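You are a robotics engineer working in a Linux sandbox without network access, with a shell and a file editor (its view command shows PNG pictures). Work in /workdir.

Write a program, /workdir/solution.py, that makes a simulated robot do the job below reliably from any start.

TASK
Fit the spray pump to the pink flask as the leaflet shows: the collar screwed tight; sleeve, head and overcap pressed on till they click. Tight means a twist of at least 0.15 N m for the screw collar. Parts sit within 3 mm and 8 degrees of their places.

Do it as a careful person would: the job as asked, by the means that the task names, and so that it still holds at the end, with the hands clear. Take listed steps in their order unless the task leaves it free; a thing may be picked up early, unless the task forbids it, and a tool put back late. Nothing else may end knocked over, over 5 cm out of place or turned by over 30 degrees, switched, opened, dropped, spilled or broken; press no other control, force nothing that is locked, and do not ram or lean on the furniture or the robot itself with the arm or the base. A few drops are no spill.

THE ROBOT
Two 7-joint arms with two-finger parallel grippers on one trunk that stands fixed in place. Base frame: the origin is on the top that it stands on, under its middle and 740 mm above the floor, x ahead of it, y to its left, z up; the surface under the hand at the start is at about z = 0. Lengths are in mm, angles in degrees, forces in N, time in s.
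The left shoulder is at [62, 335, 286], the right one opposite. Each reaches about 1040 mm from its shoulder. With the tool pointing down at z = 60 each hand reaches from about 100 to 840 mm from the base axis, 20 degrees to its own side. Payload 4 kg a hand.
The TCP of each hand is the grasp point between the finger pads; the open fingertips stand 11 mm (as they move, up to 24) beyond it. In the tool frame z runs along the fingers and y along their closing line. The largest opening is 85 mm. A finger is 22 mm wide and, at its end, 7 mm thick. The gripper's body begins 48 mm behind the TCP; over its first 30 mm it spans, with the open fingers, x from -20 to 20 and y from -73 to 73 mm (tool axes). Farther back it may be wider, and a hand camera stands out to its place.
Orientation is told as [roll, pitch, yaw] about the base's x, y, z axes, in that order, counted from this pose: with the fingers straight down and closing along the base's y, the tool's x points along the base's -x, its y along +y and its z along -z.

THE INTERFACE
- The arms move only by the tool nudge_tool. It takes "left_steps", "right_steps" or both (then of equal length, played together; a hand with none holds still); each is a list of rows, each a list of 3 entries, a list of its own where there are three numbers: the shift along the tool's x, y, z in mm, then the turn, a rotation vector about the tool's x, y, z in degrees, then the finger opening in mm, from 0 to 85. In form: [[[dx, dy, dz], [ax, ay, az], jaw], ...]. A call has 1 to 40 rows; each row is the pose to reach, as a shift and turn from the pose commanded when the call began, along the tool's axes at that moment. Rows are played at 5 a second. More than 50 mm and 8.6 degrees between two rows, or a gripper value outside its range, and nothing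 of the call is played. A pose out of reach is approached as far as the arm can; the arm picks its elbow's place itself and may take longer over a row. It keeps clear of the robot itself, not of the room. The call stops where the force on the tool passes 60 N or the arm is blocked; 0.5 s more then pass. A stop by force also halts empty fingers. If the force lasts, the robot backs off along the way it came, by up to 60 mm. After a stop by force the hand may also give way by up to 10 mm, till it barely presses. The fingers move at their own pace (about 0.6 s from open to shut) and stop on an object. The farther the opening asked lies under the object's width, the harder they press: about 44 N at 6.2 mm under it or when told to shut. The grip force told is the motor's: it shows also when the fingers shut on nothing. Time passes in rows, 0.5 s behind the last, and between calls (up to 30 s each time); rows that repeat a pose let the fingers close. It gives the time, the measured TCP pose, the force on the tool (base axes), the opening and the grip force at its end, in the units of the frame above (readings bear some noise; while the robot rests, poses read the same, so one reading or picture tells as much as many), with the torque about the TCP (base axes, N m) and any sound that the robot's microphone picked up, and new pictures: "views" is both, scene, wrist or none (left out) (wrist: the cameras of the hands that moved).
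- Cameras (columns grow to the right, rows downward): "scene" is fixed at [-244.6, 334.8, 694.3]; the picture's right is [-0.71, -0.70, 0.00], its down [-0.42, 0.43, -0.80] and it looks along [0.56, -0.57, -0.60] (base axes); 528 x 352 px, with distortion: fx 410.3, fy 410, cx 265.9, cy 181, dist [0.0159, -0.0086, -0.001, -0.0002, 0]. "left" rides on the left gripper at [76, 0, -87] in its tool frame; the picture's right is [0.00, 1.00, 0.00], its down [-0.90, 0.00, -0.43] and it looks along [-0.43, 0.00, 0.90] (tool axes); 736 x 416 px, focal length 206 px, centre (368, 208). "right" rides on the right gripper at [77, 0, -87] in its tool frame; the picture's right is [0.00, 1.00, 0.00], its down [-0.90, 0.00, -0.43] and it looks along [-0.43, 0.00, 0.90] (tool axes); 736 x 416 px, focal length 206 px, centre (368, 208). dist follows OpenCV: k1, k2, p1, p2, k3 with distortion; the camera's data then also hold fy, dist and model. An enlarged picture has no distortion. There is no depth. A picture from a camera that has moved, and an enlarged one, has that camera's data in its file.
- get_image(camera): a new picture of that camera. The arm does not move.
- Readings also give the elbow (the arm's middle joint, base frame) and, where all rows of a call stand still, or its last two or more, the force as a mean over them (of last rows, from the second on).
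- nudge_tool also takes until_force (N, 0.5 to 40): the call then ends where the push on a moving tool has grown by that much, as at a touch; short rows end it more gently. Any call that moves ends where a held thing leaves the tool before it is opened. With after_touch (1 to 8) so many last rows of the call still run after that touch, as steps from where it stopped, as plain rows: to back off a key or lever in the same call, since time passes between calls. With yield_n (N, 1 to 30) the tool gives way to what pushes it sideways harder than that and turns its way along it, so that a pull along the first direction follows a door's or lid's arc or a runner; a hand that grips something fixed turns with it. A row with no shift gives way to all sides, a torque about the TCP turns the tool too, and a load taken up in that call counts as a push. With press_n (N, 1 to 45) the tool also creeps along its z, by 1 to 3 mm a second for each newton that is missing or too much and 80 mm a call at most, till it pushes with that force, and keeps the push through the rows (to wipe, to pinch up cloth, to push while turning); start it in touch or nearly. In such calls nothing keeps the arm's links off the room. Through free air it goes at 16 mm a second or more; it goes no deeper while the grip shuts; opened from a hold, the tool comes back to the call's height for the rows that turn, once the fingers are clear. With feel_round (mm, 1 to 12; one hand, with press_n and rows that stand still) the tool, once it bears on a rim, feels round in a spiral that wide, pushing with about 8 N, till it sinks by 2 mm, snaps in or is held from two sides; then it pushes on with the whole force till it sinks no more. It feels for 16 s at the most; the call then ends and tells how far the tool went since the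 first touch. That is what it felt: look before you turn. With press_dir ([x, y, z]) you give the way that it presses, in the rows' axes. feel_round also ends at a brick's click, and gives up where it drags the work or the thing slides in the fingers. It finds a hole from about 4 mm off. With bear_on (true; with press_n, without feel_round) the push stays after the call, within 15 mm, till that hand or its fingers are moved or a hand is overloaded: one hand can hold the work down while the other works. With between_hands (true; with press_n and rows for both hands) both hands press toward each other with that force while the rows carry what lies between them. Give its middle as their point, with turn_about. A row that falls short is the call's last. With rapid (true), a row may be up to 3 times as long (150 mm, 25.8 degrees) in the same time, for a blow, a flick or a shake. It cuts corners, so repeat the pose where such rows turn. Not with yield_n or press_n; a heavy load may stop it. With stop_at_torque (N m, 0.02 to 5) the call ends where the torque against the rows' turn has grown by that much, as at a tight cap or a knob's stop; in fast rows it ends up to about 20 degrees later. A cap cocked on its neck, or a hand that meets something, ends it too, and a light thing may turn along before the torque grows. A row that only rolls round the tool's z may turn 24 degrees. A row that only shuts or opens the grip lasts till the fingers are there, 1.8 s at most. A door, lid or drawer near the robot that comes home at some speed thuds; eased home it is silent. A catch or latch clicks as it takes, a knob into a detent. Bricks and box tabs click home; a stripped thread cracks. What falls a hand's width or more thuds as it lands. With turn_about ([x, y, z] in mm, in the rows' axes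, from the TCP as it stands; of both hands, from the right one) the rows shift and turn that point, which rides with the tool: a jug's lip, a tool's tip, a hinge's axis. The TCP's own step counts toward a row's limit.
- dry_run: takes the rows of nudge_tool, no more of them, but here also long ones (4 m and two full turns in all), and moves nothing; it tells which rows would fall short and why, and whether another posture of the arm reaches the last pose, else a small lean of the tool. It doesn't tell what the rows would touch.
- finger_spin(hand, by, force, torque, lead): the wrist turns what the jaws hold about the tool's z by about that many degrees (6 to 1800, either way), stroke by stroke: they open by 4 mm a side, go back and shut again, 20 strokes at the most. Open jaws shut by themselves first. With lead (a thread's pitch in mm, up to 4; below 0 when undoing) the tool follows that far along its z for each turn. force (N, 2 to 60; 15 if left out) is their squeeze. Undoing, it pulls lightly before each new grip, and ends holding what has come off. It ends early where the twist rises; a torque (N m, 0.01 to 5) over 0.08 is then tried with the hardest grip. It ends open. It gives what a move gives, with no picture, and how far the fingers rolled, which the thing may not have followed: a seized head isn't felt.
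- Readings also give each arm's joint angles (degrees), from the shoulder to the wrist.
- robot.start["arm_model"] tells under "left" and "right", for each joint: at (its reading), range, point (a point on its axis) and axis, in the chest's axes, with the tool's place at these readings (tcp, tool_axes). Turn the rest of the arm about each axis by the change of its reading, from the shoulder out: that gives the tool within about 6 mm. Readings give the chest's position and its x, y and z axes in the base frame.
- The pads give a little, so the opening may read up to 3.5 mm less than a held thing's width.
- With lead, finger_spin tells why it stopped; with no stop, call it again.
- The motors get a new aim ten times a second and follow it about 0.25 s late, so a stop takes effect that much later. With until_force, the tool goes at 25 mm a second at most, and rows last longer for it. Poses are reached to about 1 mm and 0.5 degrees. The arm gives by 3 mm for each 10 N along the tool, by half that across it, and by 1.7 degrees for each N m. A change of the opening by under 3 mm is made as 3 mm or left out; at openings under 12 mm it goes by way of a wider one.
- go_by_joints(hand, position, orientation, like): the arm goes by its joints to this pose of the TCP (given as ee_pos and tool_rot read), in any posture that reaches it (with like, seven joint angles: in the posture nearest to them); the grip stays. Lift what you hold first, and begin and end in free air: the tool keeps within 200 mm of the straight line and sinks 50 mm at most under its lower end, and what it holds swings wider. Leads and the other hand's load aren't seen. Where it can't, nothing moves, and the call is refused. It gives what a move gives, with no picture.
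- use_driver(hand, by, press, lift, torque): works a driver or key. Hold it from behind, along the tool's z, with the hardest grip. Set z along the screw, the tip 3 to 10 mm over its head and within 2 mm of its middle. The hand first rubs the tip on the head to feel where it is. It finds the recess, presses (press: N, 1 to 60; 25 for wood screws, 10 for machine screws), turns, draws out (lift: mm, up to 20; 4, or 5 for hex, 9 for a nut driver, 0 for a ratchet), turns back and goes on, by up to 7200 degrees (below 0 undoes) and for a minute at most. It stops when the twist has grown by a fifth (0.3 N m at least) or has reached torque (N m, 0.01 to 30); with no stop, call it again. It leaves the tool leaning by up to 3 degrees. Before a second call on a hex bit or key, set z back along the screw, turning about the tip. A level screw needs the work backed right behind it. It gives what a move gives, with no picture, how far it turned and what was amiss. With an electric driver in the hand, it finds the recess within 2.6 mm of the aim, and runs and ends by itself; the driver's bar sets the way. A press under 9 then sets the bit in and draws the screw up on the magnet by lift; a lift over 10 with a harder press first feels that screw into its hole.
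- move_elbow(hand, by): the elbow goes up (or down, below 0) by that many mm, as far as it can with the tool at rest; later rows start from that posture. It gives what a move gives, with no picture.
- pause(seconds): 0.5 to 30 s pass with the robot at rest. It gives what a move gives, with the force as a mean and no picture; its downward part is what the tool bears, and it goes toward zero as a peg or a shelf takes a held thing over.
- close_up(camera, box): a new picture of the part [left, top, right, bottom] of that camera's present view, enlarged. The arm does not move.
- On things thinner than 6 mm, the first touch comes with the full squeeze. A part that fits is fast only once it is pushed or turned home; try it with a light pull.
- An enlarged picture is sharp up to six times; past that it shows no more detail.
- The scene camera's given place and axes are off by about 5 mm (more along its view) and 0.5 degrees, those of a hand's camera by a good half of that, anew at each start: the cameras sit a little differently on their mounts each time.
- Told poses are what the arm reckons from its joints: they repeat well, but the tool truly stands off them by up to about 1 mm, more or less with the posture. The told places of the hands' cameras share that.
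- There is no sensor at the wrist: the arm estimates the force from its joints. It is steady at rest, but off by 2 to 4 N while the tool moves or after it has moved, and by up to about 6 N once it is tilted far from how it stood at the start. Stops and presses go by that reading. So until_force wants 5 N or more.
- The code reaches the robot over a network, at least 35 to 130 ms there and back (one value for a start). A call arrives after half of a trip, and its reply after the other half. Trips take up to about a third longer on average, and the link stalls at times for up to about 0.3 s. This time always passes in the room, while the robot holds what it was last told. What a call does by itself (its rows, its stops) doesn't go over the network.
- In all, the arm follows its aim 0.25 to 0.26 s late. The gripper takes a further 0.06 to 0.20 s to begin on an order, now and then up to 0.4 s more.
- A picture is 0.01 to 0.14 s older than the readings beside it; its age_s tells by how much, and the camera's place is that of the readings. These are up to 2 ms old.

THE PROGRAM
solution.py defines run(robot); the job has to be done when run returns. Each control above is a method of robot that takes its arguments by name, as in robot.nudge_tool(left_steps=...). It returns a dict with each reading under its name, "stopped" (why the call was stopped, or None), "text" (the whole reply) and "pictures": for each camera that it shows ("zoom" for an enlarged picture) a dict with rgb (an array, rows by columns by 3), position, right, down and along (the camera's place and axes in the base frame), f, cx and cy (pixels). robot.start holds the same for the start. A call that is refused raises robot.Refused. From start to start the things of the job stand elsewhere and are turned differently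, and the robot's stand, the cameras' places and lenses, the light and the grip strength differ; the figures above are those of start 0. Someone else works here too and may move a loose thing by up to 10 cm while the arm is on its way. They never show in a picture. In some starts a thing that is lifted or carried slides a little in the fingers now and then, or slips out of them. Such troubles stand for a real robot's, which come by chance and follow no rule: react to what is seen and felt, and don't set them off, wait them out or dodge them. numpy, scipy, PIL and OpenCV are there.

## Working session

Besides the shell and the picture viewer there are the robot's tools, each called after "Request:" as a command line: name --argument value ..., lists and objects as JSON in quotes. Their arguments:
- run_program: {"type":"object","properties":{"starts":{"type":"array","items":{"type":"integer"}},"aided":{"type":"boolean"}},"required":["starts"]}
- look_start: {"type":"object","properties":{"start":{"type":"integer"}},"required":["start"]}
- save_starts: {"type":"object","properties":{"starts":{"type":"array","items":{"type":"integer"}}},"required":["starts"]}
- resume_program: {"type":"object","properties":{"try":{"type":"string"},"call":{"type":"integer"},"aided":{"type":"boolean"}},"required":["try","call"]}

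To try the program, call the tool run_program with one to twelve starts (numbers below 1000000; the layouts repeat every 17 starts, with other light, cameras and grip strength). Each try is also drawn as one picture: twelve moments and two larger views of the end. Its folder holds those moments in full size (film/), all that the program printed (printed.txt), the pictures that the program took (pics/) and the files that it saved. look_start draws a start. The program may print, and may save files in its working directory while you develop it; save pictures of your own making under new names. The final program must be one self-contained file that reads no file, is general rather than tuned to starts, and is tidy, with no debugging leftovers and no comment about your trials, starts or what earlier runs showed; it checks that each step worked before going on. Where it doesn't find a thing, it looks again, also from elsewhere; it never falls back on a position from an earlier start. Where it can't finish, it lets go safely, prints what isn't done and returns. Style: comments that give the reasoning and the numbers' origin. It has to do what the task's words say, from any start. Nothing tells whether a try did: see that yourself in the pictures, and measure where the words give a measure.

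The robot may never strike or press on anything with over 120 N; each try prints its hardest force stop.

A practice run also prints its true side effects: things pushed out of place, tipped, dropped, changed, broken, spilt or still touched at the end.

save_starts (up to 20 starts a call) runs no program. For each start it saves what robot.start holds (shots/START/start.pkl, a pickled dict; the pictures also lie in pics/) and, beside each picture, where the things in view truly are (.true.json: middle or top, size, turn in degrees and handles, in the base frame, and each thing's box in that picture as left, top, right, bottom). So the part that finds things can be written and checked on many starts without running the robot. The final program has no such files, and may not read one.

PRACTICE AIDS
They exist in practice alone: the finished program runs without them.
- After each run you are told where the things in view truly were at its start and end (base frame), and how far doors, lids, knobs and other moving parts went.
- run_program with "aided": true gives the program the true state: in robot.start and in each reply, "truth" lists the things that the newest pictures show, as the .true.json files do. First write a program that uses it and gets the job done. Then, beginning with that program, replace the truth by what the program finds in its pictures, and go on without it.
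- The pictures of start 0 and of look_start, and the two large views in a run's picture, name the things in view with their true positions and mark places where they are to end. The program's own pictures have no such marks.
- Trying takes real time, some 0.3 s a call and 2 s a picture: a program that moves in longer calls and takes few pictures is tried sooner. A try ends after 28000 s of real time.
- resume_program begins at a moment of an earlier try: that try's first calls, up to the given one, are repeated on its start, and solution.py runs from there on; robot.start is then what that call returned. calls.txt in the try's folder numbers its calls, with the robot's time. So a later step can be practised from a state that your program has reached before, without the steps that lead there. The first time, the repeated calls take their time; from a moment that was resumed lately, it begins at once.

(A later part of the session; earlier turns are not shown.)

```bash
cd /workdir; cat dev/pist.py; wc -l src/*.py
```

```text
# ---- DEV: keeps the survey tiles; tries grips on the lying piston
_rf = refine_fixture
def refine_fixture(fx, views, place, **k):
    if fx is FLASK and not os.path.exists('k/tiles'): keep('tiles', [views]); open('k/tiles', 'w')
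    return _rf(fx, views, place, **k)
def run(robot):
    f = Fitter(Spy(robot)); rng = np.random.default_rng()
    f.prepare(); log('LEAF', f.places[LEAFLET], TRUTH['leaflet']['centre'], TRUTH['leaflet']['yaw'])
    try:
        f.shift(PISTON, f.locate(PISTON))
        piece = f.locate(PISTON)
    except Exception as e: log('FAIL', repr(e)); return
    arm = None
    trials = [(x, mode) for x in (25, 21.5) for mode in ('touch', 'lift', 'slow')]; rng.shuffle(trials)
    for x, mode in trials:
        try:
            t = TRUTH['pump piston']
            if arm and np.linalg.norm(np.array(t['centre'][:2]) - piece.centre[:2]) > 4 or arm and abs(wrap(t['yaw'] - yaw0)) > 900:
                f.let_go(arm); f.spots[PISTON] = [np.array(t['centre'], float)]; piece = f.locate(PISTON); arm = None
            yaw0 = t['yaw']
            flat = unit(piece.axis * [1, 1, 0]); piece = Piece(PISTON.shape, piece.foot * [1, 1, 0] + 3.8 * UP, flat - .065 * UP)
            opts = []
            for a in f.arms:
                for s, spin in ((1, 0), (-1, 180)):
                    held = Piece(PISTON.shape, [s * x, 0, 23], [-s, 0, 0]); p = pose_for(held, piece, spin)
                    opts.append((a.strain(p) + a.pose.gap_to(p)[0] / 300 + a.pose.gap_to(p)[1] / 50, a, held, spin, p))
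            for _, a, held, spin, p in sorted(opts, key=lambda o: o[0]):
                f.rest(f.other(a)); a.set_jaw(17); f.opening = 17
                if f.travel(a, p.shifted(45 * UP), without=[PISTON], then=[p]): arm = a; break
            else: log('NOWAY'); break
            piece = f.sharpen(arm, PISTON, piece); p = pose_for(held, piece, spin)
            arm.follow(line(arm.pose, p.shifted(10 * UP), 10)); arm.settle(p.shifted(10 * UP)); arm.feel(p, 7); arm.settle(p)
            z0 = arm.pose.origin[2]; arm.feel(p.shifted(-5 * UP), 6); z1, F1 = arm.pose.origin[2], arm.force[2]
            if mode == 'lift': arm.play([arm.pose.shifted(0.5 * UP)])
            if mode == 'slow': arm.set_jaw(12); arm.set_jaw(7)
            z2 = arm.pose.origin[2]; o = arm.opening; arm.set_jaw(0)
            log('TRIAL', x, mode, f'z {z0:.1f} {z1:.1f} {z2:.1f} {arm.pose.origin[2]:.1f} F {F1:.1f} {arm.force[2]:.1f} open {o} {arm.opening} tilt {arm.pose.tilt:.1f}')
            arm.picture(piece.rings(), 10); arm.set_jaw(17); arm.back_off(45); arm.picture(piece.rings(), 10)
        except (Trouble, robot.Refused) as t: log('TROUBLE', t); f.withdraw(); arm = None; f.spots[PISTON] = [np.array(TRUTH['pump piston']['centre'], float)]; piece = f.locate(PISTON)
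    21 src/00_head.py
   274 src/10_solids.py
    98 src/20_things.py
   247 src/30_sight.py
   153 src/35_finding.py
   193 src/37_parts.py
   330 src/40_arm.py
    67 src/45_holds.py
   136 src/50_bench.py
   157 src/55_scout.py
   325 src/60_handling.py
   357 src/70_job.py
  2358 total
```

```bash
cd /workdir; cat src/20_things.py src/45_holds.py
```

```text
# ---------------------------------------------------------------------------
# The things of the job, as measured in enlarged pictures
# ---------------------------------------------------------------------------

class Part:
    """A part of the pump. Heights on the part count from its foot.

    entry:   its foot's height over the flask's rim where the close fit begins
    let_go:  that height where it is let go
    seat:    that height when it is home
    bands:   from and to which height the pads can take it, the best first
    free:    how much of its foot the fingers must leave free, to put it on
    """

    def __init__(self, name, colour, profile, entry, let_go, seat, bands, free):
        self.name, self.colour, self.shape = name, colour, Shape(profile)
        self.entry, self.let_go, self.seat, self.bands, self.free = entry, let_go, seat, bands, free


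SEAL = Part("seal", "red",
            [(6.6, 0, 1), (7.3, 0.8, 0), (7.3, 8, 0), (11, 8, 0.3), (11, 10, 0.4),
             (6.3, 10, 0.3), (5.3, 9, 0.7), (5.3, 0, 1)],
            entry=0, let_go=-3.5, seat=-8, bands=[(8, 10), (0.8, 8)], free=4.5)
BODY = Part("pump body", "white",
            [(0, 0, 0), (1.1, 0, 0), (1.8, 2, 0), (1.8, 60, 0), (2.8, 60, 0), (5, 65, 0), (5, 90, 0),
             (10.6, 90, 0.5), (10.6, 92, 0.5), (4.8, 92, 0.7), (3.7, 90.6, 0.6), (3.7, 66, 0), (0, 66, 0)],
            entry=-58, let_go=-84, seat=-88, bands=[(90, 92), (65, 90)], free=66)
SPRING = Part("spring", "grey", [(0, 0, 0), (3.1, 0, 0), (3.1, 18, 0), (0, 18, 0)],
              entry=4, let_go=-3.5, seat=-22, bands=[(0, 18)], free=9)
PISTON = Part("piston", "blue",
              [(0, 0, 0), (2.6, 0, 0), (3.45, 1, 0), (3.45, 6, 0.3), (2, 8, 0), (2, 27, 0),
               (1.2, 28, 0.2), (0, 28, 0)],
              entry=4, let_go=-3.6, seat=-4, bands=[(8, 27), (1, 6)], free=14)
COLLAR = Part("collar", "black",
              [(12, 0, 0.5), (13.65, 0, 0.5), (13.65, 20, 0.5), (7, 20, 0.4), (7, 25, 0.7),
               (2.65, 25, 0.8), (2.65, 17, 0.5), (12, 17, 0)],
              entry=7, let_go=-6, seat=-13, bands=[(0, 20)], free=4)
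SLEEVE = Part("sleeve", "gold",
              [(14.2, 0, 0.7), (15.85, 0, 0.7), (15.85, 21.7, 0.2), (15.1, 22.5, 0.6),
               (7.85, 22.5, 0.9), (7.85, 20.5, 0.7), (14.2, 20.5, 0)],
              entry=7, let_go=-11, seat=-13, bands=[(0, 21.7)], free=5)
HEAD = Part("head", "white",
            [(3.3, 0, 1), (6.5, 0, 0.5), (6.5, 13, 0.5), (5.5, 14, 0.5), (0, 14, 0),
             (0, 8, 0), (2.3, 8, 0), (2.3, 1, 0)],
            entry=24, let_go=15, seat=16.7, bands=[(0, 13)], free=2)
OVERCAP = Part("overcap", "crimson",
               [(16.5, 0, 0.7), (18.6, 0, 0.7), (18.6, 39.5, 0.5), (17.1, 41, 0.5), (0, 41, 0),
                (0, 39, 0), (16.5, 39, 0)],
               entry=10, let_go=-2, seat=-4, bands=[(0, 39.5)], free=5)
# Against the table the spring is found as a solid; against the fingers only its wire tells it.
WIRE = Coil(3.05, 18, 2.17, 0.65)
PARTS = (SEAL, BODY, SPRING, PISTON, COLLAR, SLEEVE, HEAD, OVERCAP)

# The flask's neck, with the rim at height 0, and the rim's height over the table.
NECK = Shape([(7.5, -15, 0), (11.2, -15, 0), (11.2, -0.6, 0), (10.6, 0, 0.4), (8.1, 0, 0.3), (7.5, -0.6, 1)])
RIM = 108.0


class Fixture:
    """A larger thing, as boxes that stand on the table with their length along x.

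    faces:   the boxes that it is known by, with their colours
    rest:    further boxes that the hands have to keep off
    floors:  how high the floors of its sockets lie
    """

    def __init__(self, name, faces, rest=(), floors=()):
        self.name, self.faces, self.floors = name, faces, floors
        self.boxes = [box for box, _ in faces] + list(rest)

    def stood(self, x, y, yaw):
        return [box.moved(np.array([x, y, 0.0]), turn(UP, yaw)) for box in self.boxes]


# The flask in its stand, which is bolted down by a tab at each end.
FLASK = Fixture("flask", [(Box((-25, -18, 36), (25, 18, 93)), "pink"), (Box((-45, -36, 0), (45, 36, 36)), "wood")],
                [Box((-67, -11, 0), (67, 11, 3)), Box((-61, -5, 0), (61, 5, 6))])
PUMP_HOLDER = Fixture("pump holder", [(Box((-92, -28, 0), (92, 28, 20)), "wood"),
                                      (Box((-92, -28, 20), (-46, 28, 82)), "wood")], floors=(8, 16))
CLOSURE_HOLDER = Fixture("closure holder", [(Box((-100, -28, 0), (100, 28, 12)), "wood")],
                         [Box((-87, -14.5, 12), (87, 14.5, 17))])
HOLDERS = (PUMP_HOLDER, CLOSURE_HOLDER)
# An A3 board that leans back, toward +y, with bare table before it. It is placed by colour
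# alone, so the hands keep off a wider board, as well as off its foot and its prop.
LEAN = (0, -96, 0), turn((1, 0, 0), 62)
LEAFLET = Fixture("leaflet", [(Box((-210, 0, -2), (210, 299, 0), *LEAN), "print"),
                              (Box((-210, -140, -1), (210, -100, 0)), "table")],
                  [Box((-250, 0, -8), (250, 310, 0), *LEAN), Box((-230, -96, 0), (230, 105, 6)),
                   Box((-230, 0, 0), (230, 105, 170))])
TABLE = Box((-2000, -2000, -100), (2000, 2000, 0))
# The flask stands amid a table of 1500 x 850, and a wall may stand at its far edge or its ends.
WALLS = Fixture("walls", [], [Box((-900, 420, 0), (900, 520, 1500)), Box((-845, -430, 0), (-745, 520, 1500)),
                              Box((745, -430, 0), (845, 520, 1500))])
# The robot's post, its plate, and the feet of the arms.
TRUNK = [Box((-35, -35, 0), (35, 35, 1200)), Box((-70, -70, 0), (70, 70, 25)),
         Box((10, 280, 0), (110, 380, 200)), Box((10, -380, 0), (110, -280, 200))]


# ---------------------------------------------------------------------------
# Ways to hold a part
# ---------------------------------------------------------------------------

# held is the piece in the tool frame; the pads touch it at width, and must open past span.
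Hold = namedtuple("Hold", "cost held width span")


def holds(part, lean, tilt, free):
    """The ways to hold a part whose axis leans so many degrees from the fingers'
    line toward the camera, the surest first.

    Once the part is held at a tilt (0 is upright, 90 lying, 180 upside down), it must
    stand out under the pads by free mm.
    """
    shape, (c, s, _) = part.shape, heading(lean)
    axis, across = np.array([s, 0, -c]), np.array([c, 0, s])
    down = {0: -axis, 90: across * np.sign(s + 1e-9), 180: axis}[tilt]
    step = float(np.clip(Piece(shape, UP).size / 25, 0.75, 2))
    found = []
    for rank, (low, high) in enumerate(part.bands):
        width = 2 * shape.radius_at((low + high) / 2)
        tip = fingertip(width)
        # The pad is this core with a rim of 4 mm.
        core, middle = Box((-7, -50, tip - 34), (7, 50, tip - 4)), np.array([0, 0, tip - 7])
        slides = grid(14, 0, 14 + (high - low) / 2, step=step)
        feet = middle + slides[:, :1] * across + (slides[:, 2:] - (low + high) / 2) * axis
        # Slide them all a little, so that one row of them leaves just enough free.
        spare = feet @ down + (Piece(shape, 0 * UP, axis).rings() @ down).max() \
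            - (core.corners() @ down).max() - 4 - free
        slack = spare[spare > 0].min(initial=step)
        feet, spare = feet - slack * down, spare - slack
        touching = feet[:, None] + np.linspace(low, high, 21)[:, None] * axis
        inside = 4 - core.distance(touching)
        lengths = (inside > 1).mean(1) * (high - low)
        for i in np.flatnonzero((lengths >= min(high - low, 4)) & (spare > -0.01)):
            cost = (0.8 * (lean != 0) + 2 * rank + 3 * max(1 - lengths[i] / min(high - low, 11), 0)
                    + 0.5 * max(4.5 - inside[i].max(), 0)
                    + 0.06 * np.linalg.norm(touching[i, inside[i] > 1].mean(0) - middle))
            found.append(Hold(cost, Piece(shape, feet[i], axis), width, 2 * shape.radius))
    return sorted(found, key=lambda hold: hold.cost)


def end_holds(part, sign):
    """A part that lies close along a block can still be taken by its ends."""
    shape, axis = part.shape, heading(90 * sign)
    # So far off the pads' middle, it is flush with the side of a finger.
    edge = max(12 - shape.radius, 3)
    # The fingertips stay over the table by lift.
    return [Hold(2 + 0.1 * (lift + abs(x)), Piece(shape, [x, 0, fingertip(shape.high) - shape.radius + lift]
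                                                  - shape.high / 2 * axis, axis), shape.high, shape.high)
            for lift in ((2, 5) if shape.squat else (0.5, 1.5)) for x in (0, -edge, edge)]


def pose_for(held, piece, spin):
    """The tool's pose that brings what it holds onto a piece, spun so far about its
    axis. At no spin the fingers close level, and point down if they hold it by its ends."""
    def frame(axis, closing):
        normal = unit(np.cross(axis, closing))
        return np.column_stack([axis, normal, np.cross(axis, normal)])

    level = np.cross(UP, piece.axis) if abs(piece.axis[2]) < 0.999 else heading(0)
    across = heading(90) if abs(held.axis[1]) < 0.7 else np.cross(-UP, held.axis)
    axes = frame(piece.axis, turn(piece.axis, spin) @ level) @ frame(held.axis, across).T
    return Pose(piece.foot - axes @ held.foot, axes)
```

```bash
cd /workdir; cat src/60_handling.py
```

```text
# ---------------------------------------------------------------------------
# Picking up and setting down
# ---------------------------------------------------------------------------

# How far the hand stands back from a grasp for its last look.
STAND_BACK = 45.0
# A finger is 15 mm thick a little behind its tip and opens by 5; this leaves 5 to spare.
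FINGER_ROOM = 25.0

Grasp = namedtuple("Grasp", "arm piece hold spin opening")


class Hands:
    """An open or shut gripper's surface, as its fingers and the bulk behind them."""

    def __init__(self, *openings):
        points = np.concatenate([hand_points(opening) for opening in openings])
        front = points[:, 2] > fingertip(max(openings)) - 42
        self.fingers, self.bulk = points[front], hand_points(max(openings))
        self.bulk = self.bulk[self.bulk[:, 2] <= fingertip(max(openings)) - 42]

    def room(self, pose, solids):
        """The gap to the solids. The bulk is known less well than the fingers, by 4 mm."""
        return min(clearance(pose.place(self.fingers), solids), clearance(pose.place(self.bulk), solids) - 4)


class Handler(Scout):
    """Takes loose parts, however they lie, and brings them to a goal.

    Goals are pairs of a piece and the hand's spin about it.
    """

    def __init__(self, robot):
        super().__init__(robot)
        # The part that was reached for last, and how wide the fingers open to let go.
        self.part, self.opening = None, 0.0
        # The poses in which taking a part has failed.
        self.failed = []

    def fitted(self):
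        """The neck and the parts that are on it, as keys of things."""
        return [NECK] + [part for part in PARTS if part not in self.loose]

    def placings(self, arm, held, opening, goals, without, rise=45):
        """The poses that bring a held piece to a goal and so far over it, with
        their costs, the easiest first."""
        options = []
        for goal, spin in goals:
            pose = pose_for(held, goal, spin)
            if pose.tilt < 100:
                # From underneath, the camera would not see where the part goes.
                under = max(-pose.axes[2, 0] - 0.3, 0)
                slant = abs((goal.tilt + 45) % 90 - 45)
                options.append((max(arm.strain(pose), arm.strain(pose.shifted(rise * UP)))
                                + pose.tilt / 60 + 2 * under + slant / 8, pose))
        hands, solids = Hands(opening), [TABLE] + self.solids(without)
        for cost, pose in sorted(options, key=lambda option: option[0]):
            if cost < np.inf and hands.room(pose, solids) > 0.3:
                gap = clearance(arm.outline(pose, hands.bulk), solids)
                if gap > 8:
                    yield cost, pose

    def table_goals(self, arm, part, piece, tilt):
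        """Goals at a tilt on the two free spots of the table that are handiest for an arm."""
        spots, solids = self.on_table(grid(360, 150, 0, step=30)), self.solids([part])
        room = np.min([solid.distance(spots + 15 * UP) for solid in solids], axis=0)
        # From 380 to 600 mm off the shoulder, the hand can both stand upright and lean.
        awkward = np.maximum(np.abs(np.linalg.norm((spots - arm.shoulder)[:, :2], axis=1) - 490) - 110, 0)
        merit = 3 * np.minimum(room, 110) - 4 * awkward - np.linalg.norm(spots - piece.centre, axis=1) / 5
        shape, goals = piece.shape, []
        for _ in range(2):
            spot = spots[np.argmax(merit)]
            merit[np.linalg.norm(spots - spot, axis=1) < 120] = -np.inf
            if tilt == 90:
                goals += [(Piece(shape, spot + shape.radius * UP - shape.middle * heading(bearing),
                                 heading(bearing)), spin) for bearing in range(0, 360, 20) for spin in (0, 180)]
            else:
                standing = Piece(shape, spot).flipped() if tilt else Piece(shape, spot)
                goals += [(standing, spin) for spin in range(0, 360, 20)]
        return goals

    def grasps(self, part, piece, goals, tilt, free):
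        """Grasps that are clear of everything both here and at an arm's goals, the best first."""
        pieces = [piece, piece.flipped()] if part is SPRING else [piece]
        without = [part] + self.fitted()
        near = [solid for solid in self.solids([part]) if solid.distance(piece.centre) < 400]
        families = [holds(part, lean, tilt, free) for lean in range(-165, 181, 15)]
        if tilt == 90 and part is not BODY:
            families += [end_holds(part, sign) for sign in (1, -1)]
        queue, count = [], itertools.count()
        for ways, arm in itertools.product(filter(None, families), self.arms):
            placing = next(self.placings(arm, ways[0].held, ways[0].span + 10, goals[arm], without), None)
            for end, spin in itertools.product(pieces, range(0, 360, 6)) if placing else ():
                pose = pose_for(ways[0].held, end, spin)
                if pose.tilt < 70:
                    back = pose.shifted(-STAND_BACK * pose.axes[:, 2])
                    # Far over on the other side, the other arm is in the way.
                    across = max(-arm.outward * pose.wrist[1] - 120, 0) / 50
                    failures = sum(max(pose.gap_to(other)) < 20 for other in self.failed)
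                    cost = placing[0] + across + 3 * failures + pose.tilt / 25 + max(
                        arm.strain(pose), arm.strain(back), arm.strain(back.shifted(80 * UP)))
                    if cost < np.inf:
                        queue.append((cost + ways[0].cost, next(count), Grasp(arm, end, None, spin, None), ways))
        heapq.heapify(queue)
        hands = {(width, gap): Hands(width, span + gap) for gap in (10, 5)
                 for width, span in {hold[2:] for ways in families for hold in ways}}

        # Each stance waits in the queue with the least that it may cost, and
        # returns to it with its true cost once its best hold is known.
        offered = {arm: [] for arm in self.arms}
        while queue:
            least, _, grasp, ways = heapq.heappop(queue)
            # Whoever asks for more could not get to those before, nor will to their like.
            stance, before = pose_for(ways[0].held, grasp.piece, grasp.spin), offered[grasp.arm]
            if len(before) == 15 or any(stance.gap_to(other)[1] < 14 for other in before):
                continue
            if grasp.hold:
                before.append(stance)
                yield grasp
                continue
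            best = np.inf, None
            for hold in ways:
                if hold.cost >= best[0]:
                    break
                pose = pose_for(hold.held, grasp.piece, grasp.spin)
                hand = hands[hold.width, 10]
                low = (hand.fingers @ pose.axes[2]).min() + pose.origin[2]
                if low < 0.2 or (hand.bulk @ pose.axes[2]).min() + pose.origin[2] < 4:
                    continue
                for gap in (10, 5):
                    room = hands[hold.width, gap].room(pose, near)
                    cost = hold.cost + max(5 - room, 0) + (10 - gap) / 5 + max(1.5 - low, 0) / 3
                    if (room > 0.7 and cost < best[0]
                            and clearance(hold.held.rings(16), hand_boxes(hold.width + 1)) > 0):
                        best = cost, grasp._replace(hold=hold, opening=hold.span + gap)
                    if room > 5 or room < -3:
                        break
                if room < -30:
                    break
            if best[1]:
                heapq.heappush(queue, (least - ways[0].cost + best[0], next(count), best[1], ways))

    def pick(self, part, piece, goals, tilt, free):
        """Takes the part in a grasp that suits the goals. Gives the arm, or None if there is no such grasp."""
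        for grasp in self.grasps(part, piece, goals, tilt, free):
            arm, pose = grasp.arm, pose_for(grasp.hold.held, grasp.piece, grasp.spin)
            back = pose.shifted(-STAND_BACK * pose.axes[:, 2])
            self.rest(self.other(arm))
            arm.set_jaw(grasp.opening)
            self.part, self.opening = part, grasp.opening
            if self.travel(arm, back, then=[pose, pose.shifted(90 * UP)]):
                try:
                    self.take(part, grasp)
                except Trouble:
                    self.failed.append(pose)
                    raise
                return arm
        return None

    def sharpen(self, arm, part, piece):
        """A piece's place by a look from the posture of the grasp. That shares the
        grasp's errors, and shows whether the part is still there."""
        rings = piece.rings()
        view = self.view(arm, rings[rings[:, 2] > piece.most[2] - 45], 10, [part])
        views = [for_fitting(part, view, piece.centre)]
        piece, _ = search(views, piece, grid(6, 6, 0, step=0.3))
        yaw = 2 * abs(np.sin(np.radians(piece.tilt))) + 0.02
        piece = nudged(piece, refine(lambda x: [(views[0], nudged(piece, x))], [1, 1, 0.02, yaw, 0.02]))
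        if support(views, piece)[0] < 0.33:
            raise Trouble(f"the {part.name} has been moved")
        return piece

    def grip(self, arm, part, width):
        # 4 mm under its width make about 19 N.
        arm.set_jaw(max(width - 4, 0))
        if not width - 2.5 < arm.opening < width + 2:
            raise Trouble(f"the fingers did not close on the {part.name}")

    def check_hold(self, arm, part):
        if not arm.gripping():
            raise Trouble(f"the {part.name} has slipped out of the fingers")

    def take(self, part, grasp):
        arm, hold = grasp.arm, grasp.hold
        piece = self.sharpen(arm, part, grasp.piece)
        pose = pose_for(hold.held, piece, grasp.spin)
        near = pose.shifted(-min(piece.most[2] - piece.least[2] + 8, 30) * pose.axes[:, 2])
        arm.follow(line(arm.pose, near, 10))
        arm.settle(near)
        if not arm.feel(pose, 7):
            # Touching the table a little early does no harm.
            if arm.pose.gap_to(pose)[0] > 2.5:
                raise Trouble(f"the fingers met something beside the {part.name}")
        else:
            arm.settle(pose)
            if part is PISTON and abs(piece.tilt - 90) < 30:
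                # Its stem lies 2 mm high, and squirts out under fingers that stop a millimetre short.
                arm.feel(pose.shifted(-5 * UP), 6)
        self.grip(arm, part, hold.width)
        arm.held = piece.seen_from(*arm.pose)
        del self.things[part]
        # Straight up, and slowly till it is out of any socket.
        clear = max([box.most[2] for box in self.solids() if box.distance(piece.centre) < 1], default=0)
        first = arm.pose.shifted((max(clear - piece.least[2], 0) + 12) * UP)
        arm.follow(line(arm.pose, first, 6) + line(first, first.shifted(25 * UP), 15))

    def carry(self, arm, goals, rise):
        """Takes what the arm holds to so far over the first goal that it can get to.
        Gives the pose at that goal."""
        for _ in range(2):
            options = self.placings(arm, arm.held, self.opening, goals, self.fitted(), rise)
            for _, pose in itertools.islice(options, 24):
                if self.travel(arm, pose.shifted(rise * UP), then=[pose]):
                    return pose
            self.rest(arm)
        raise Trouble("there is no way to carry the part")

    def let_go(self, arm):
        arm.held = None
        arm.set_jaw(max(self.opening, arm.opening + 5))
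        arm.back_off(STAND_BACK)

    def lower(self, arm, part):
        """Feels its way straight down till the held part rests on something, and leaves it there."""
        arm.feel(arm.pose.shifted(-(arm.held.moved(*arm.pose).rings(24)[:, 2].min() + 2) * UP), 5)
        piece = arm.held.moved(*arm.pose)
        self.things[part], self.spots[part] = [piece], [piece.centre]
        self.let_go(arm)

    def set_down(self, arm, part, goals):
        # The fingertips may have come to reach as low as the part itself.
        pose = self.carry(arm, [(goal.shifted(3 * UP), spin) for goal, spin in goals], 42).shifted(9 * UP)
        arm.follow(line(arm.pose, pose, 8))
        arm.settle(pose)
        self.lower(arm, part)

    def shift(self, part, piece):
        """Stands a part up or lays it down in a free place. If there is no room even
        for that, it is taken there upside down. False if it can't be taken at all."""
        for tilt in (0, 90, 180) if part.shape.squat else (90,):
            goals = {arm: self.table_goals(arm, part, piece, tilt) for arm in self.arms}
            arm = self.pick(part, piece, goals, tilt, 1)
            if arm:
                self.set_down(arm, part, goals[arm])
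                return True
        return False

    def strokes(self, part, piece):
        """Straight strokes that push a part toward the open with the back of a shut
        finger, as their costs, arms, first poses and ways."""
        hands, solids, rings = Hands(0), self.solids([part]), piece.rings()
        lengths = np.arange(0, 170, 12)
        for bearing in range(0, 360, 5):
            way = heading(bearing)
            gaps = np.array([clearance(rings + length * way, solids) for length in lengths])
            # The part may graze what it lies against, but not be driven into it.
            free = np.minimum.accumulate(gaps) > np.clip(gaps[0], -1, 1) - 0.5
            costs = lengths / 40 - np.minimum(gaps, FINGER_ROOM) / 4
            behind = piece.centre + (((rings - piece.centre) @ way).min() - 18) * way
            for aside, lean, yaw in itertools.product((0, -4, 4, -8, 8), (0, -15, 15), (90, -90)):
                pose = Pose(behind + aside * heading(bearing + 90), turn(way, lean) @ turn(UP, bearing + yaw) @ DOWN)
                pose = pose.shifted((rings[:, 2].min() + 1.2 - pose.place(hands.fingers)[:, 2].min()) * UP)
                poses = list(itertools.takewhile(lambda each: hands.room(each, solids) > 1.5,
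                                                 (pose.shifted(length * way) for length in lengths[free])))
                # Even a short push, which gains no room, turns the part another way.
                for arm in self.arms if len(poses) > 2 else ():
                    last = 2 + np.argmin(costs[2:len(poses)])
                    strain = max(map(arm.strain, (pose.shifted(STAND_BACK * UP), pose, poses[last])))
                    if strain < np.inf:
                        yield strain + costs[last] + abs(aside) / 4 + abs(lean) / 15, arm, pose, lengths[last] * way

    def sweep(self, part, piece):
        """Pushes a part away from what keeps the fingers from it. False if there is no room for that."""
        for _, arm, pose, way in sorted(self.strokes(part, piece), key=lambda stroke: stroke[0])[:24]:
            self.rest(self.other(arm))
            arm.set_jaw(0)
            if self.travel(arm, pose.shifted(STAND_BACK * UP), then=[pose, pose.shifted(way)]):
                # Touching the table a little early does no harm.
                if arm.feel(pose, 7) or arm.pose.gap_to(pose)[0] < 2.5:
                    arm.feel(pose.shifted(way), 8)
                    piece = piece.shifted(arm.pose.origin - pose.origin)
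                self.things[part], self.spots[part] = [piece], [piece.centre]
                arm.play(line(arm.pose, arm.pose.shifted(STAND_BACK * UP), 8))
                return True
        return False

    def fetch(self, part, goals):
        """Gets a part into a hand so that it can go to the goals; gives that arm. If it lies
        amiss for that, it is shifted first, or a loose part that is in the way, or else swept."""
        for _ in range(6):
            piece = self.locate(part)
            arm = self.pick(part, piece, dict.fromkeys(self.arms, goals), 0, part.free)
            if arm:
                return arm
            gaps = {other: clearance(piece.rings(), self.things.get(other, [])) for other in self.loose}
            near = [other for other in sorted(gaps, key=gaps.get) if other is not part and gaps[other] < FINGER_ROOM]
            if not (self.shift(part, piece) or any(self.shift(other, self.locate(other)) for other in near)
                    or self.sweep(part, piece)):
                break
        raise Trouble(f"there is no way to take the {part.name}")

    def give_up(self, arm):
        """Empties a hand. A part that it still holds goes to a free place on the table."""
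        part = self.part
        if arm.held and arm.gripping():
            piece = arm.held.moved(*arm.pose)
            arm.play(line(arm.pose, arm.pose.shifted(max(RIM + 45 - piece.least[2], 0) * UP), 8))
            for tilt in (0, 90, 180) if part.shape.squat else (90, 0):
                with suppress(Trouble):
                    return self.set_down(arm, part, self.table_goals(arm, part, piece, tilt))
            self.lower(arm, part)
        elif arm.held or arm.pose.gap_to(arm.home)[0] > 10:
            if arm.held:
                self.spots[part] = [arm.pose.origin * [1, 1, 0] + 10 * UP]
            self.let_go(arm)

    def withdraw(self):
        """After a trouble, and at the end: takes both hands away, empty."""
        for arm in sorted(self.arms, key=lambda arm: arm.held is not None):
            with suppress(Trouble, self.robot.Refused):
                self.give_up(arm)
            with suppress(Trouble, self.robot.Refused):
                self.rest(arm)
```

```bash
cd /workdir; cat src/50_bench.py src/55_scout.py
```

```text
# ---------------------------------------------------------------------------
# Moving about and looking
# ---------------------------------------------------------------------------

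def in_the_way(solids, eye, target, radius):
    """Those solids that may hide some of what lies within radius of the target."""
    sight = np.linspace(target, eye, 25)
    slack = np.linalg.norm(eye - target) / 40
    return [solid for solid in solids if solid.distance(sight).min() < radius + slack]


class Bench:
    """Both arms, and what is known to stand on the table."""

    def __init__(self, robot):
        self.robot = robot
        self.arms = Arm(robot, "left"), Arm(robot, "right")
        self.things = {}

    def other(self, arm):
        return self.arms[arm is self.arms[0]]

    def solids(self, without=()):
        return TRUNK + [solid for key, solids in self.things.items() if key not in without for solid in solids]

    def around(self, arm, without=()):
        """All that an arm has to keep off."""
        other = self.other(arm)
        held = [other.held.moved(*other.pose)] if other.held else []
        return [TABLE] + self.solids(without) + other.solids() + held

    def unfold(self):
        """Brings both arms home with their elbows up, whatever posture they had."""
        for arm in self.arms:
            self.lift(arm)
        waiting = sorted(self.arms, key=lambda arm: -arm.outward * arm.pose.origin[1])
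        for arm in waiting * 2:
            if arm.pose.gap_to(arm.home)[0] > 10:
                self.rehome(arm)

    def lift(self, arm):
        # go_by_joints may sink by 50 mm, and the leaflet is 265 high.
        arm.play(line(arm.pose, arm.over(arm.pose, 400), 40))

    def rehome(self, arm):
        """If the other arm is in the way of this, the arm stays where it is."""
        rpy = Rotation.from_matrix(arm.home.axes @ DOWN).as_euler("xyz", degrees=True)
        with suppress(self.robot.Refused):
            arm.read(self.robot.go_by_joints(
                hand=arm.side, position=arm.home.origin.tolist(), orientation=rpy.tolist(),
                like=[0, 15, 0, 80, 0, 90, 0]))

    def travel(self, arm, goal, without=(), then=()):
        """Takes the arm to a pose in free air; False if there is no way, or if it
        could not go on to the poses that are to come then."""
        poses = arm.route(goal, self.around(arm, without))
        if poses is None or not arm.can_follow(poses, then):
            return False
        arm.follow(poses)
        return True

    def rest(self, arm):
        if arm.pose.gap_to(arm.home)[0] > 10:
            if not self.travel(arm, arm.home):
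                self.lift(arm)
            # The third joint shows how far the elbow has wandered to the side.
            if arm.pose.gap_to(arm.home)[0] > 10 or abs(arm.joints[2]) > 30:
                self.rehome(arm)

    def view(self, arm, points, margin, without=()):
        """A picture from where the arm is, with what may hide parts of it."""
        view, target = arm.picture(points, margin), points.mean(0)
        solids = self.solids(without) + self.other(arm).solids() + arm.solids()
        return view.behind(in_the_way(solids, view.eye, target, np.ptp(points, axis=0).max() + margin))

    def vantages(self, arm, points, distance, elevations, unlike, without, side):
        """Poses from which the arm's camera sees the points, with their costs.

        Later elevations in the list cost more, so does a bearing off the side asked
        for, and so does a line of sight within 60 degrees of one from an eye in unlike,
        since it tells little new.
        """
        target, solids, found = points.mean(0), self.solids(without) + self.other(arm).solids(), []
        now = arm.posture(arm.pose)
        for rank, elevation in enumerate(elevations):
            for bearing in (side or 0) + np.arange(0, 360, 30 if elevation < 90 else 360):
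                eye = target + distance * heading(bearing, elevation)
                apart = np.array([angle(eye - target, other - target) for other in unlike])
                if (apart < 20).any():
                    continue
                camera = arm.mount.but(eye=eye, solids=in_the_way(solids, eye, target, 40))
                cost = 0.6 * rank + 8 * camera.hidden(points).mean() + np.maximum(60 - apart, 0).sum() / 12
                cost += 0 if side is None else abs(wrap(bearing - side)) / 10
                for lean, yaw in itertools.product((0, 25), range(0, 360, 30)):
                    axes = swing(-UP, heading(bearing + 180, lean - 90)) @ turn(UP, yaw) @ DOWN
                    pose = Pose(eye - axes @ arm.mount.eye, axes)
                    u, v = arm.camera(pose).project(target)
                    # The fingers fill the picture from row 195 down.
                    if 90 < u < 646 and 65 < v < 150 and arm.strain(pose) < np.inf:
                        way = (np.linalg.norm(pose.origin - arm.pose.origin) / 400
                               + (abs(arm.posture(pose)[2] - now[2]) / 120 if now else 0))
                        found.append((cost + lean / 50 + arm.strain(pose) + way, pose))
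        return found

    def look(self, arm, points, margin, distance=200, elevations=(55, 70, 40), unlike=(), without=(), side=None):
        """A picture of the points from the best place that the arm can reach, or None."""
        # The fingers may open or shut there, for what comes next.
        hand = np.concatenate([hand_points(opening)[::5] for opening in (0, 45, 85)])
        for reach in (distance, 1.5 * distance):
            options, tries = self.vantages(arm, points, reach, elevations, unlike, without, side), 0
            for _, pose in sorted(options, key=lambda option: option[0]):
                if clearance(arm.outline(pose, hand), self.around(arm)) > 18:
                    if self.travel(arm, pose):
                        return self.view(arm, points, margin, without)
                    tries += 1
                    if tries == 8:
                        break
        return None

    def looks(self, arm, count, points, margin, views=(), **options):
        """The views so far, and up to so many more from other sides."""
        views = list(views)
        for _ in range(count):
            view = self.look(arm, points, margin, unlike=[view.eye for view in views], **options)
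            views += [view] if view else []
        if not views:
            raise Trouble("there is no place to look from")
        return views

    def nearer(self, point):
        """The arm that has the easier reach to a point, with the other one at rest."""
        arm = min(self.arms, key=lambda arm: np.linalg.norm((point - arm.shoulder)[:2]))
        self.rest(self.other(arm))
        return arm


# ---------------------------------------------------------------------------
# Finding the things
# ---------------------------------------------------------------------------

class Scout(Bench):
    """Knows where the fixtures stand and where the loose parts were last seen."""

    def __init__(self, robot):
        super().__init__(robot)
        self.places, self.spots, self.loose = {}, {}, list(PARTS)
        self.rim, self.surveys = None, 0

    def stand(self, fixture, place):
        self.places[fixture] = place
        self.things[fixture] = [box for box in fixture.stood(*place) if box.most[2] > 1]

    def on_table(self, points):
        """Points given along and across the flask, +y toward the leaflet, in the base frame."""
        x, y, yaw = self.places[FLASK]
        return np.asarray(points, float) @ turn(UP, yaw).T + [x, y, 0]

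    def explore(self):
        self.unfold()
        views = []
        # Wide pictures from high up, where nothing can be in the arms' way.
        for x, y, height in ((480, 120, 420), (340, 200, 470), (580, 200, 400)):
            for arm in self.arms:
                views.append(arm.picture())
                if self.travel(arm, Pose(np.array([x, y * arm.outward, height], float),
                                         turn(UP, 180 - 90 * arm.outward) @ DOWN)):
                    views.append(arm.picture())
                self.rest(arm)
            flask, seen = place_fixture(FLASK, views, grid(450, 600, step=15) + [500, 0])
            leaflet, read = place_fixture(LEAFLET, views, grid(450, 600, step=40) + [500, 0], facing=flask)
            if seen > 0.25 and read > 0.4:
                break
        else:
            raise Trouble("the flask or the leaflet does not show")
        flask[2] += 180 * (abs(wrap(flask[2] - leaflet[2])) > 90)
        for fixture, place in ((FLASK, flask), (WALLS, flask), (LEAFLET, leaflet)):
            self.stand(fixture, place)
        self.rim = np.append(flask[:2], RIM)
        self.things[NECK] = [Piece(NECK, self.rim)]
        for arm in self.arms:
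            self.calibrate(arm)
        self.survey(views)

    def calibrate(self, arm):
        """Pictures of the neck from several rolls, heights and sides tell the camera's
        place on the hand apart from the neck's place on the table."""
        self.rest(self.other(arm))
        outward, views, neck = azimuth(self.rim - arm.shoulder), [], self.rim + grid(8, 8, 0, step=8)
        for shift in (0, 25):
            for roll, height in ((-135, 60), (-45, 100), (45, 60), (135 - 2 * shift, 100)):
                pose = Pose(self.rim + (height + shift) * UP, turn(UP, outward + 180 + roll + shift) @ DOWN)
                if self.travel(arm, pose):
                    views.append(self.view(arm, neck, 18, [NECK]))
            for distance, elevation in ((220, 45), (320, 65)):
                views = self.looks(arm, 1, neck, 18, views, distance=distance, elevations=(elevation, 55),
                                   without=[NECK])
            found = calibrate(views, self.rim)
            if found:
                arm.camera_error, self.rim = found
                self.things[NECK] = [Piece(NECK, self.rim)]
                self.stand(FLASK, np.append(self.rim[:2], self.places[FLASK][2]))
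                return
        raise Trouble("the flask's neck does not show")

    def survey(self, wide=()):
        """Pictures the table tile by tile, to place the holders and to spot the loose parts.
        Each survey looks from other places, and every third takes in the table's ends."""
        shift = (0, 70, -70)[self.surveys % 3]
        columns = np.arange(-330, 331, 220) if self.surveys % 3 < 2 else np.arange(-550, 551, 220)
        rows = (-90, 90) if self.surveys % 3 < 2 else (-230, -60, 110)
        self.surveys += 1
        tiles = []
        for i, x in enumerate(columns):
            for y in rows[::(-1) ** i]:
                tile = self.on_table(grid(110, 90, 0, step=45) + [x + shift / 2, y, 0])
                arm = self.nearer(tile.mean(0))
                view = self.look(arm, tile, 8, 400, (90, 75, 60, 45) if shift == 0 else (75, 90, 60, 45))
                if view:
                    tiles.append(view.but(solids=arm.solids() + self.other(arm).solids()))
        self.stand(FLASK, refine_fixture(FLASK, tiles, self.places[FLASK], off=3))
        area, taken = self.on_table(grid(420, 170, 0, step=12))[:, :2], list(self.things[FLASK])
        for holder in HOLDERS:
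            place, seen = place_fixture(holder, tiles + list(wide), area, taken)
            if seen > 0.35:
                self.stand(holder, refine_fixture(holder, tiles, place))
            taken += self.things.get(holder, [])
        glass, stand, *tabs = self.things[FLASK]
        covers = self.solids([FLASK, WALLS, *HOLDERS, *PARTS]) + [glass, *tabs]
        wood = [stand] + [box for holder in HOLDERS for box in self.things.get(holder, [])]
        table = Box((-740, -415, -1), (740, 415, 200), self.on_table([0, 0, 0]), turn(UP, self.places[FLASK][2]))
        self.spots = sightings([tile.behind(covers) for tile in tiles], self.loose, wood, table)
        for part, spots in self.spots.items():
            # How it lies is not known yet, so the hands keep off all that it may take up.
            reach = max(part.shape.radius, min(part.shape.high / 2, 14)) + 5
            self.things[part] = [Box(spot - [reach, reach, 30], spot + reach) for spot in spots[:1]]

    def levels(self, point, radius):
        """The heights on which a part may rest near a point."""
        levels = {0}
        for fixture in (FLASK, *HOLDERS):
            for box in self.things.get(fixture, []):
                if box.distance(np.append(point[:2], box.centre[2])) < radius and box.most[2] < point[2] + 25:
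                    levels |= {round(box.most[2]), *fixture.floors}
        return sorted(levels)

    def examine(self, part, point):
        """How the part lies near a point, or None if it isn't there."""
        arm, shape = self.nearer(point), part.shape
        levels, perched = self.levels(point, shape.radius), np.linalg.norm(point - self.rim) < 45
        points = point + grid(5, 5, 3, step=3)
        # Of the pump body in its socket only the top shows, but it may lie flat, too.
        margin = Piece(shape, point).size / 2 + 10 if point[2] < 60 else 30
        if perched:
            # On the neck it may have caught at any height, or rest on the flask's shoulder.
            levels = levels[-1:] + list(RIM + np.arange(part.seat, part.entry + 13, 4))
            margin += 10
        views = self.looks(arm, 2, points, margin, without=[part])
        best, flipped = recognise(part, views, point, levels)
        if best.support > 0.3 and (best.support < 0.5 or part is not SPRING and best.score < flipped.score + 8):
            # Only a look at one of its ends tells which end that is.
            sideways = [point + sign * 200 * unit(np.cross(best.piece.axis, UP) + 0.8 * UP) for sign in (1, -1)]
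            view = self.look(arm, points, margin, elevations=(40, 55), without=[part],
                             unlike=[view.eye for view in views] + sideways)
            views += [view] if view else []
            best, flipped = recognise(part, views, point, levels)
        # The spring has no sharp outline, and the stand's grey tabs look much like it.
        # A low score means that hardly anything of the part would show, as of a shadow behind another.
        if (best.support < (0.36 if part is SPRING else 0.45) or best.score < 12
                or colour_share(part, views, best.piece) < 0.2
                or clearance(best.piece.centre[None], self.things[FLASK]) < 1.5):
            return None
        for holder in HOLDERS:
            if clearance(best.piece.rings(), self.things.get(holder, [])) < 20:
                self.stand(holder, refine_fixture(
                    holder, [view.but(solids=[best.piece]) for view in views], self.places[holder], off=2))
        # The level that it rests on is known better than the cameras tell its height.
        drops = np.array(levels) - best.piece.rings(24)[:, 2].min()
        drop = drops[np.argmin(np.abs(drops))]
        return best.piece.shifted(drop * UP * (abs(drop) < 3.5 and not perched))

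    def locate(self, part):
        """Finds a loose part: where it was last seen, and else by surveying anew."""
        for attempt in range(5):
            if attempt:
                self.survey()
            for point in self.spots[part][:3 if attempt else 1]:
                piece = self.examine(part, point)
                if piece:
                    self.things[part], self.spots[part] = [piece], [piece.at(part.shape.high / 2)]
                    return piece
        raise Missing(f"the {part.name} is nowhere to be seen")
```

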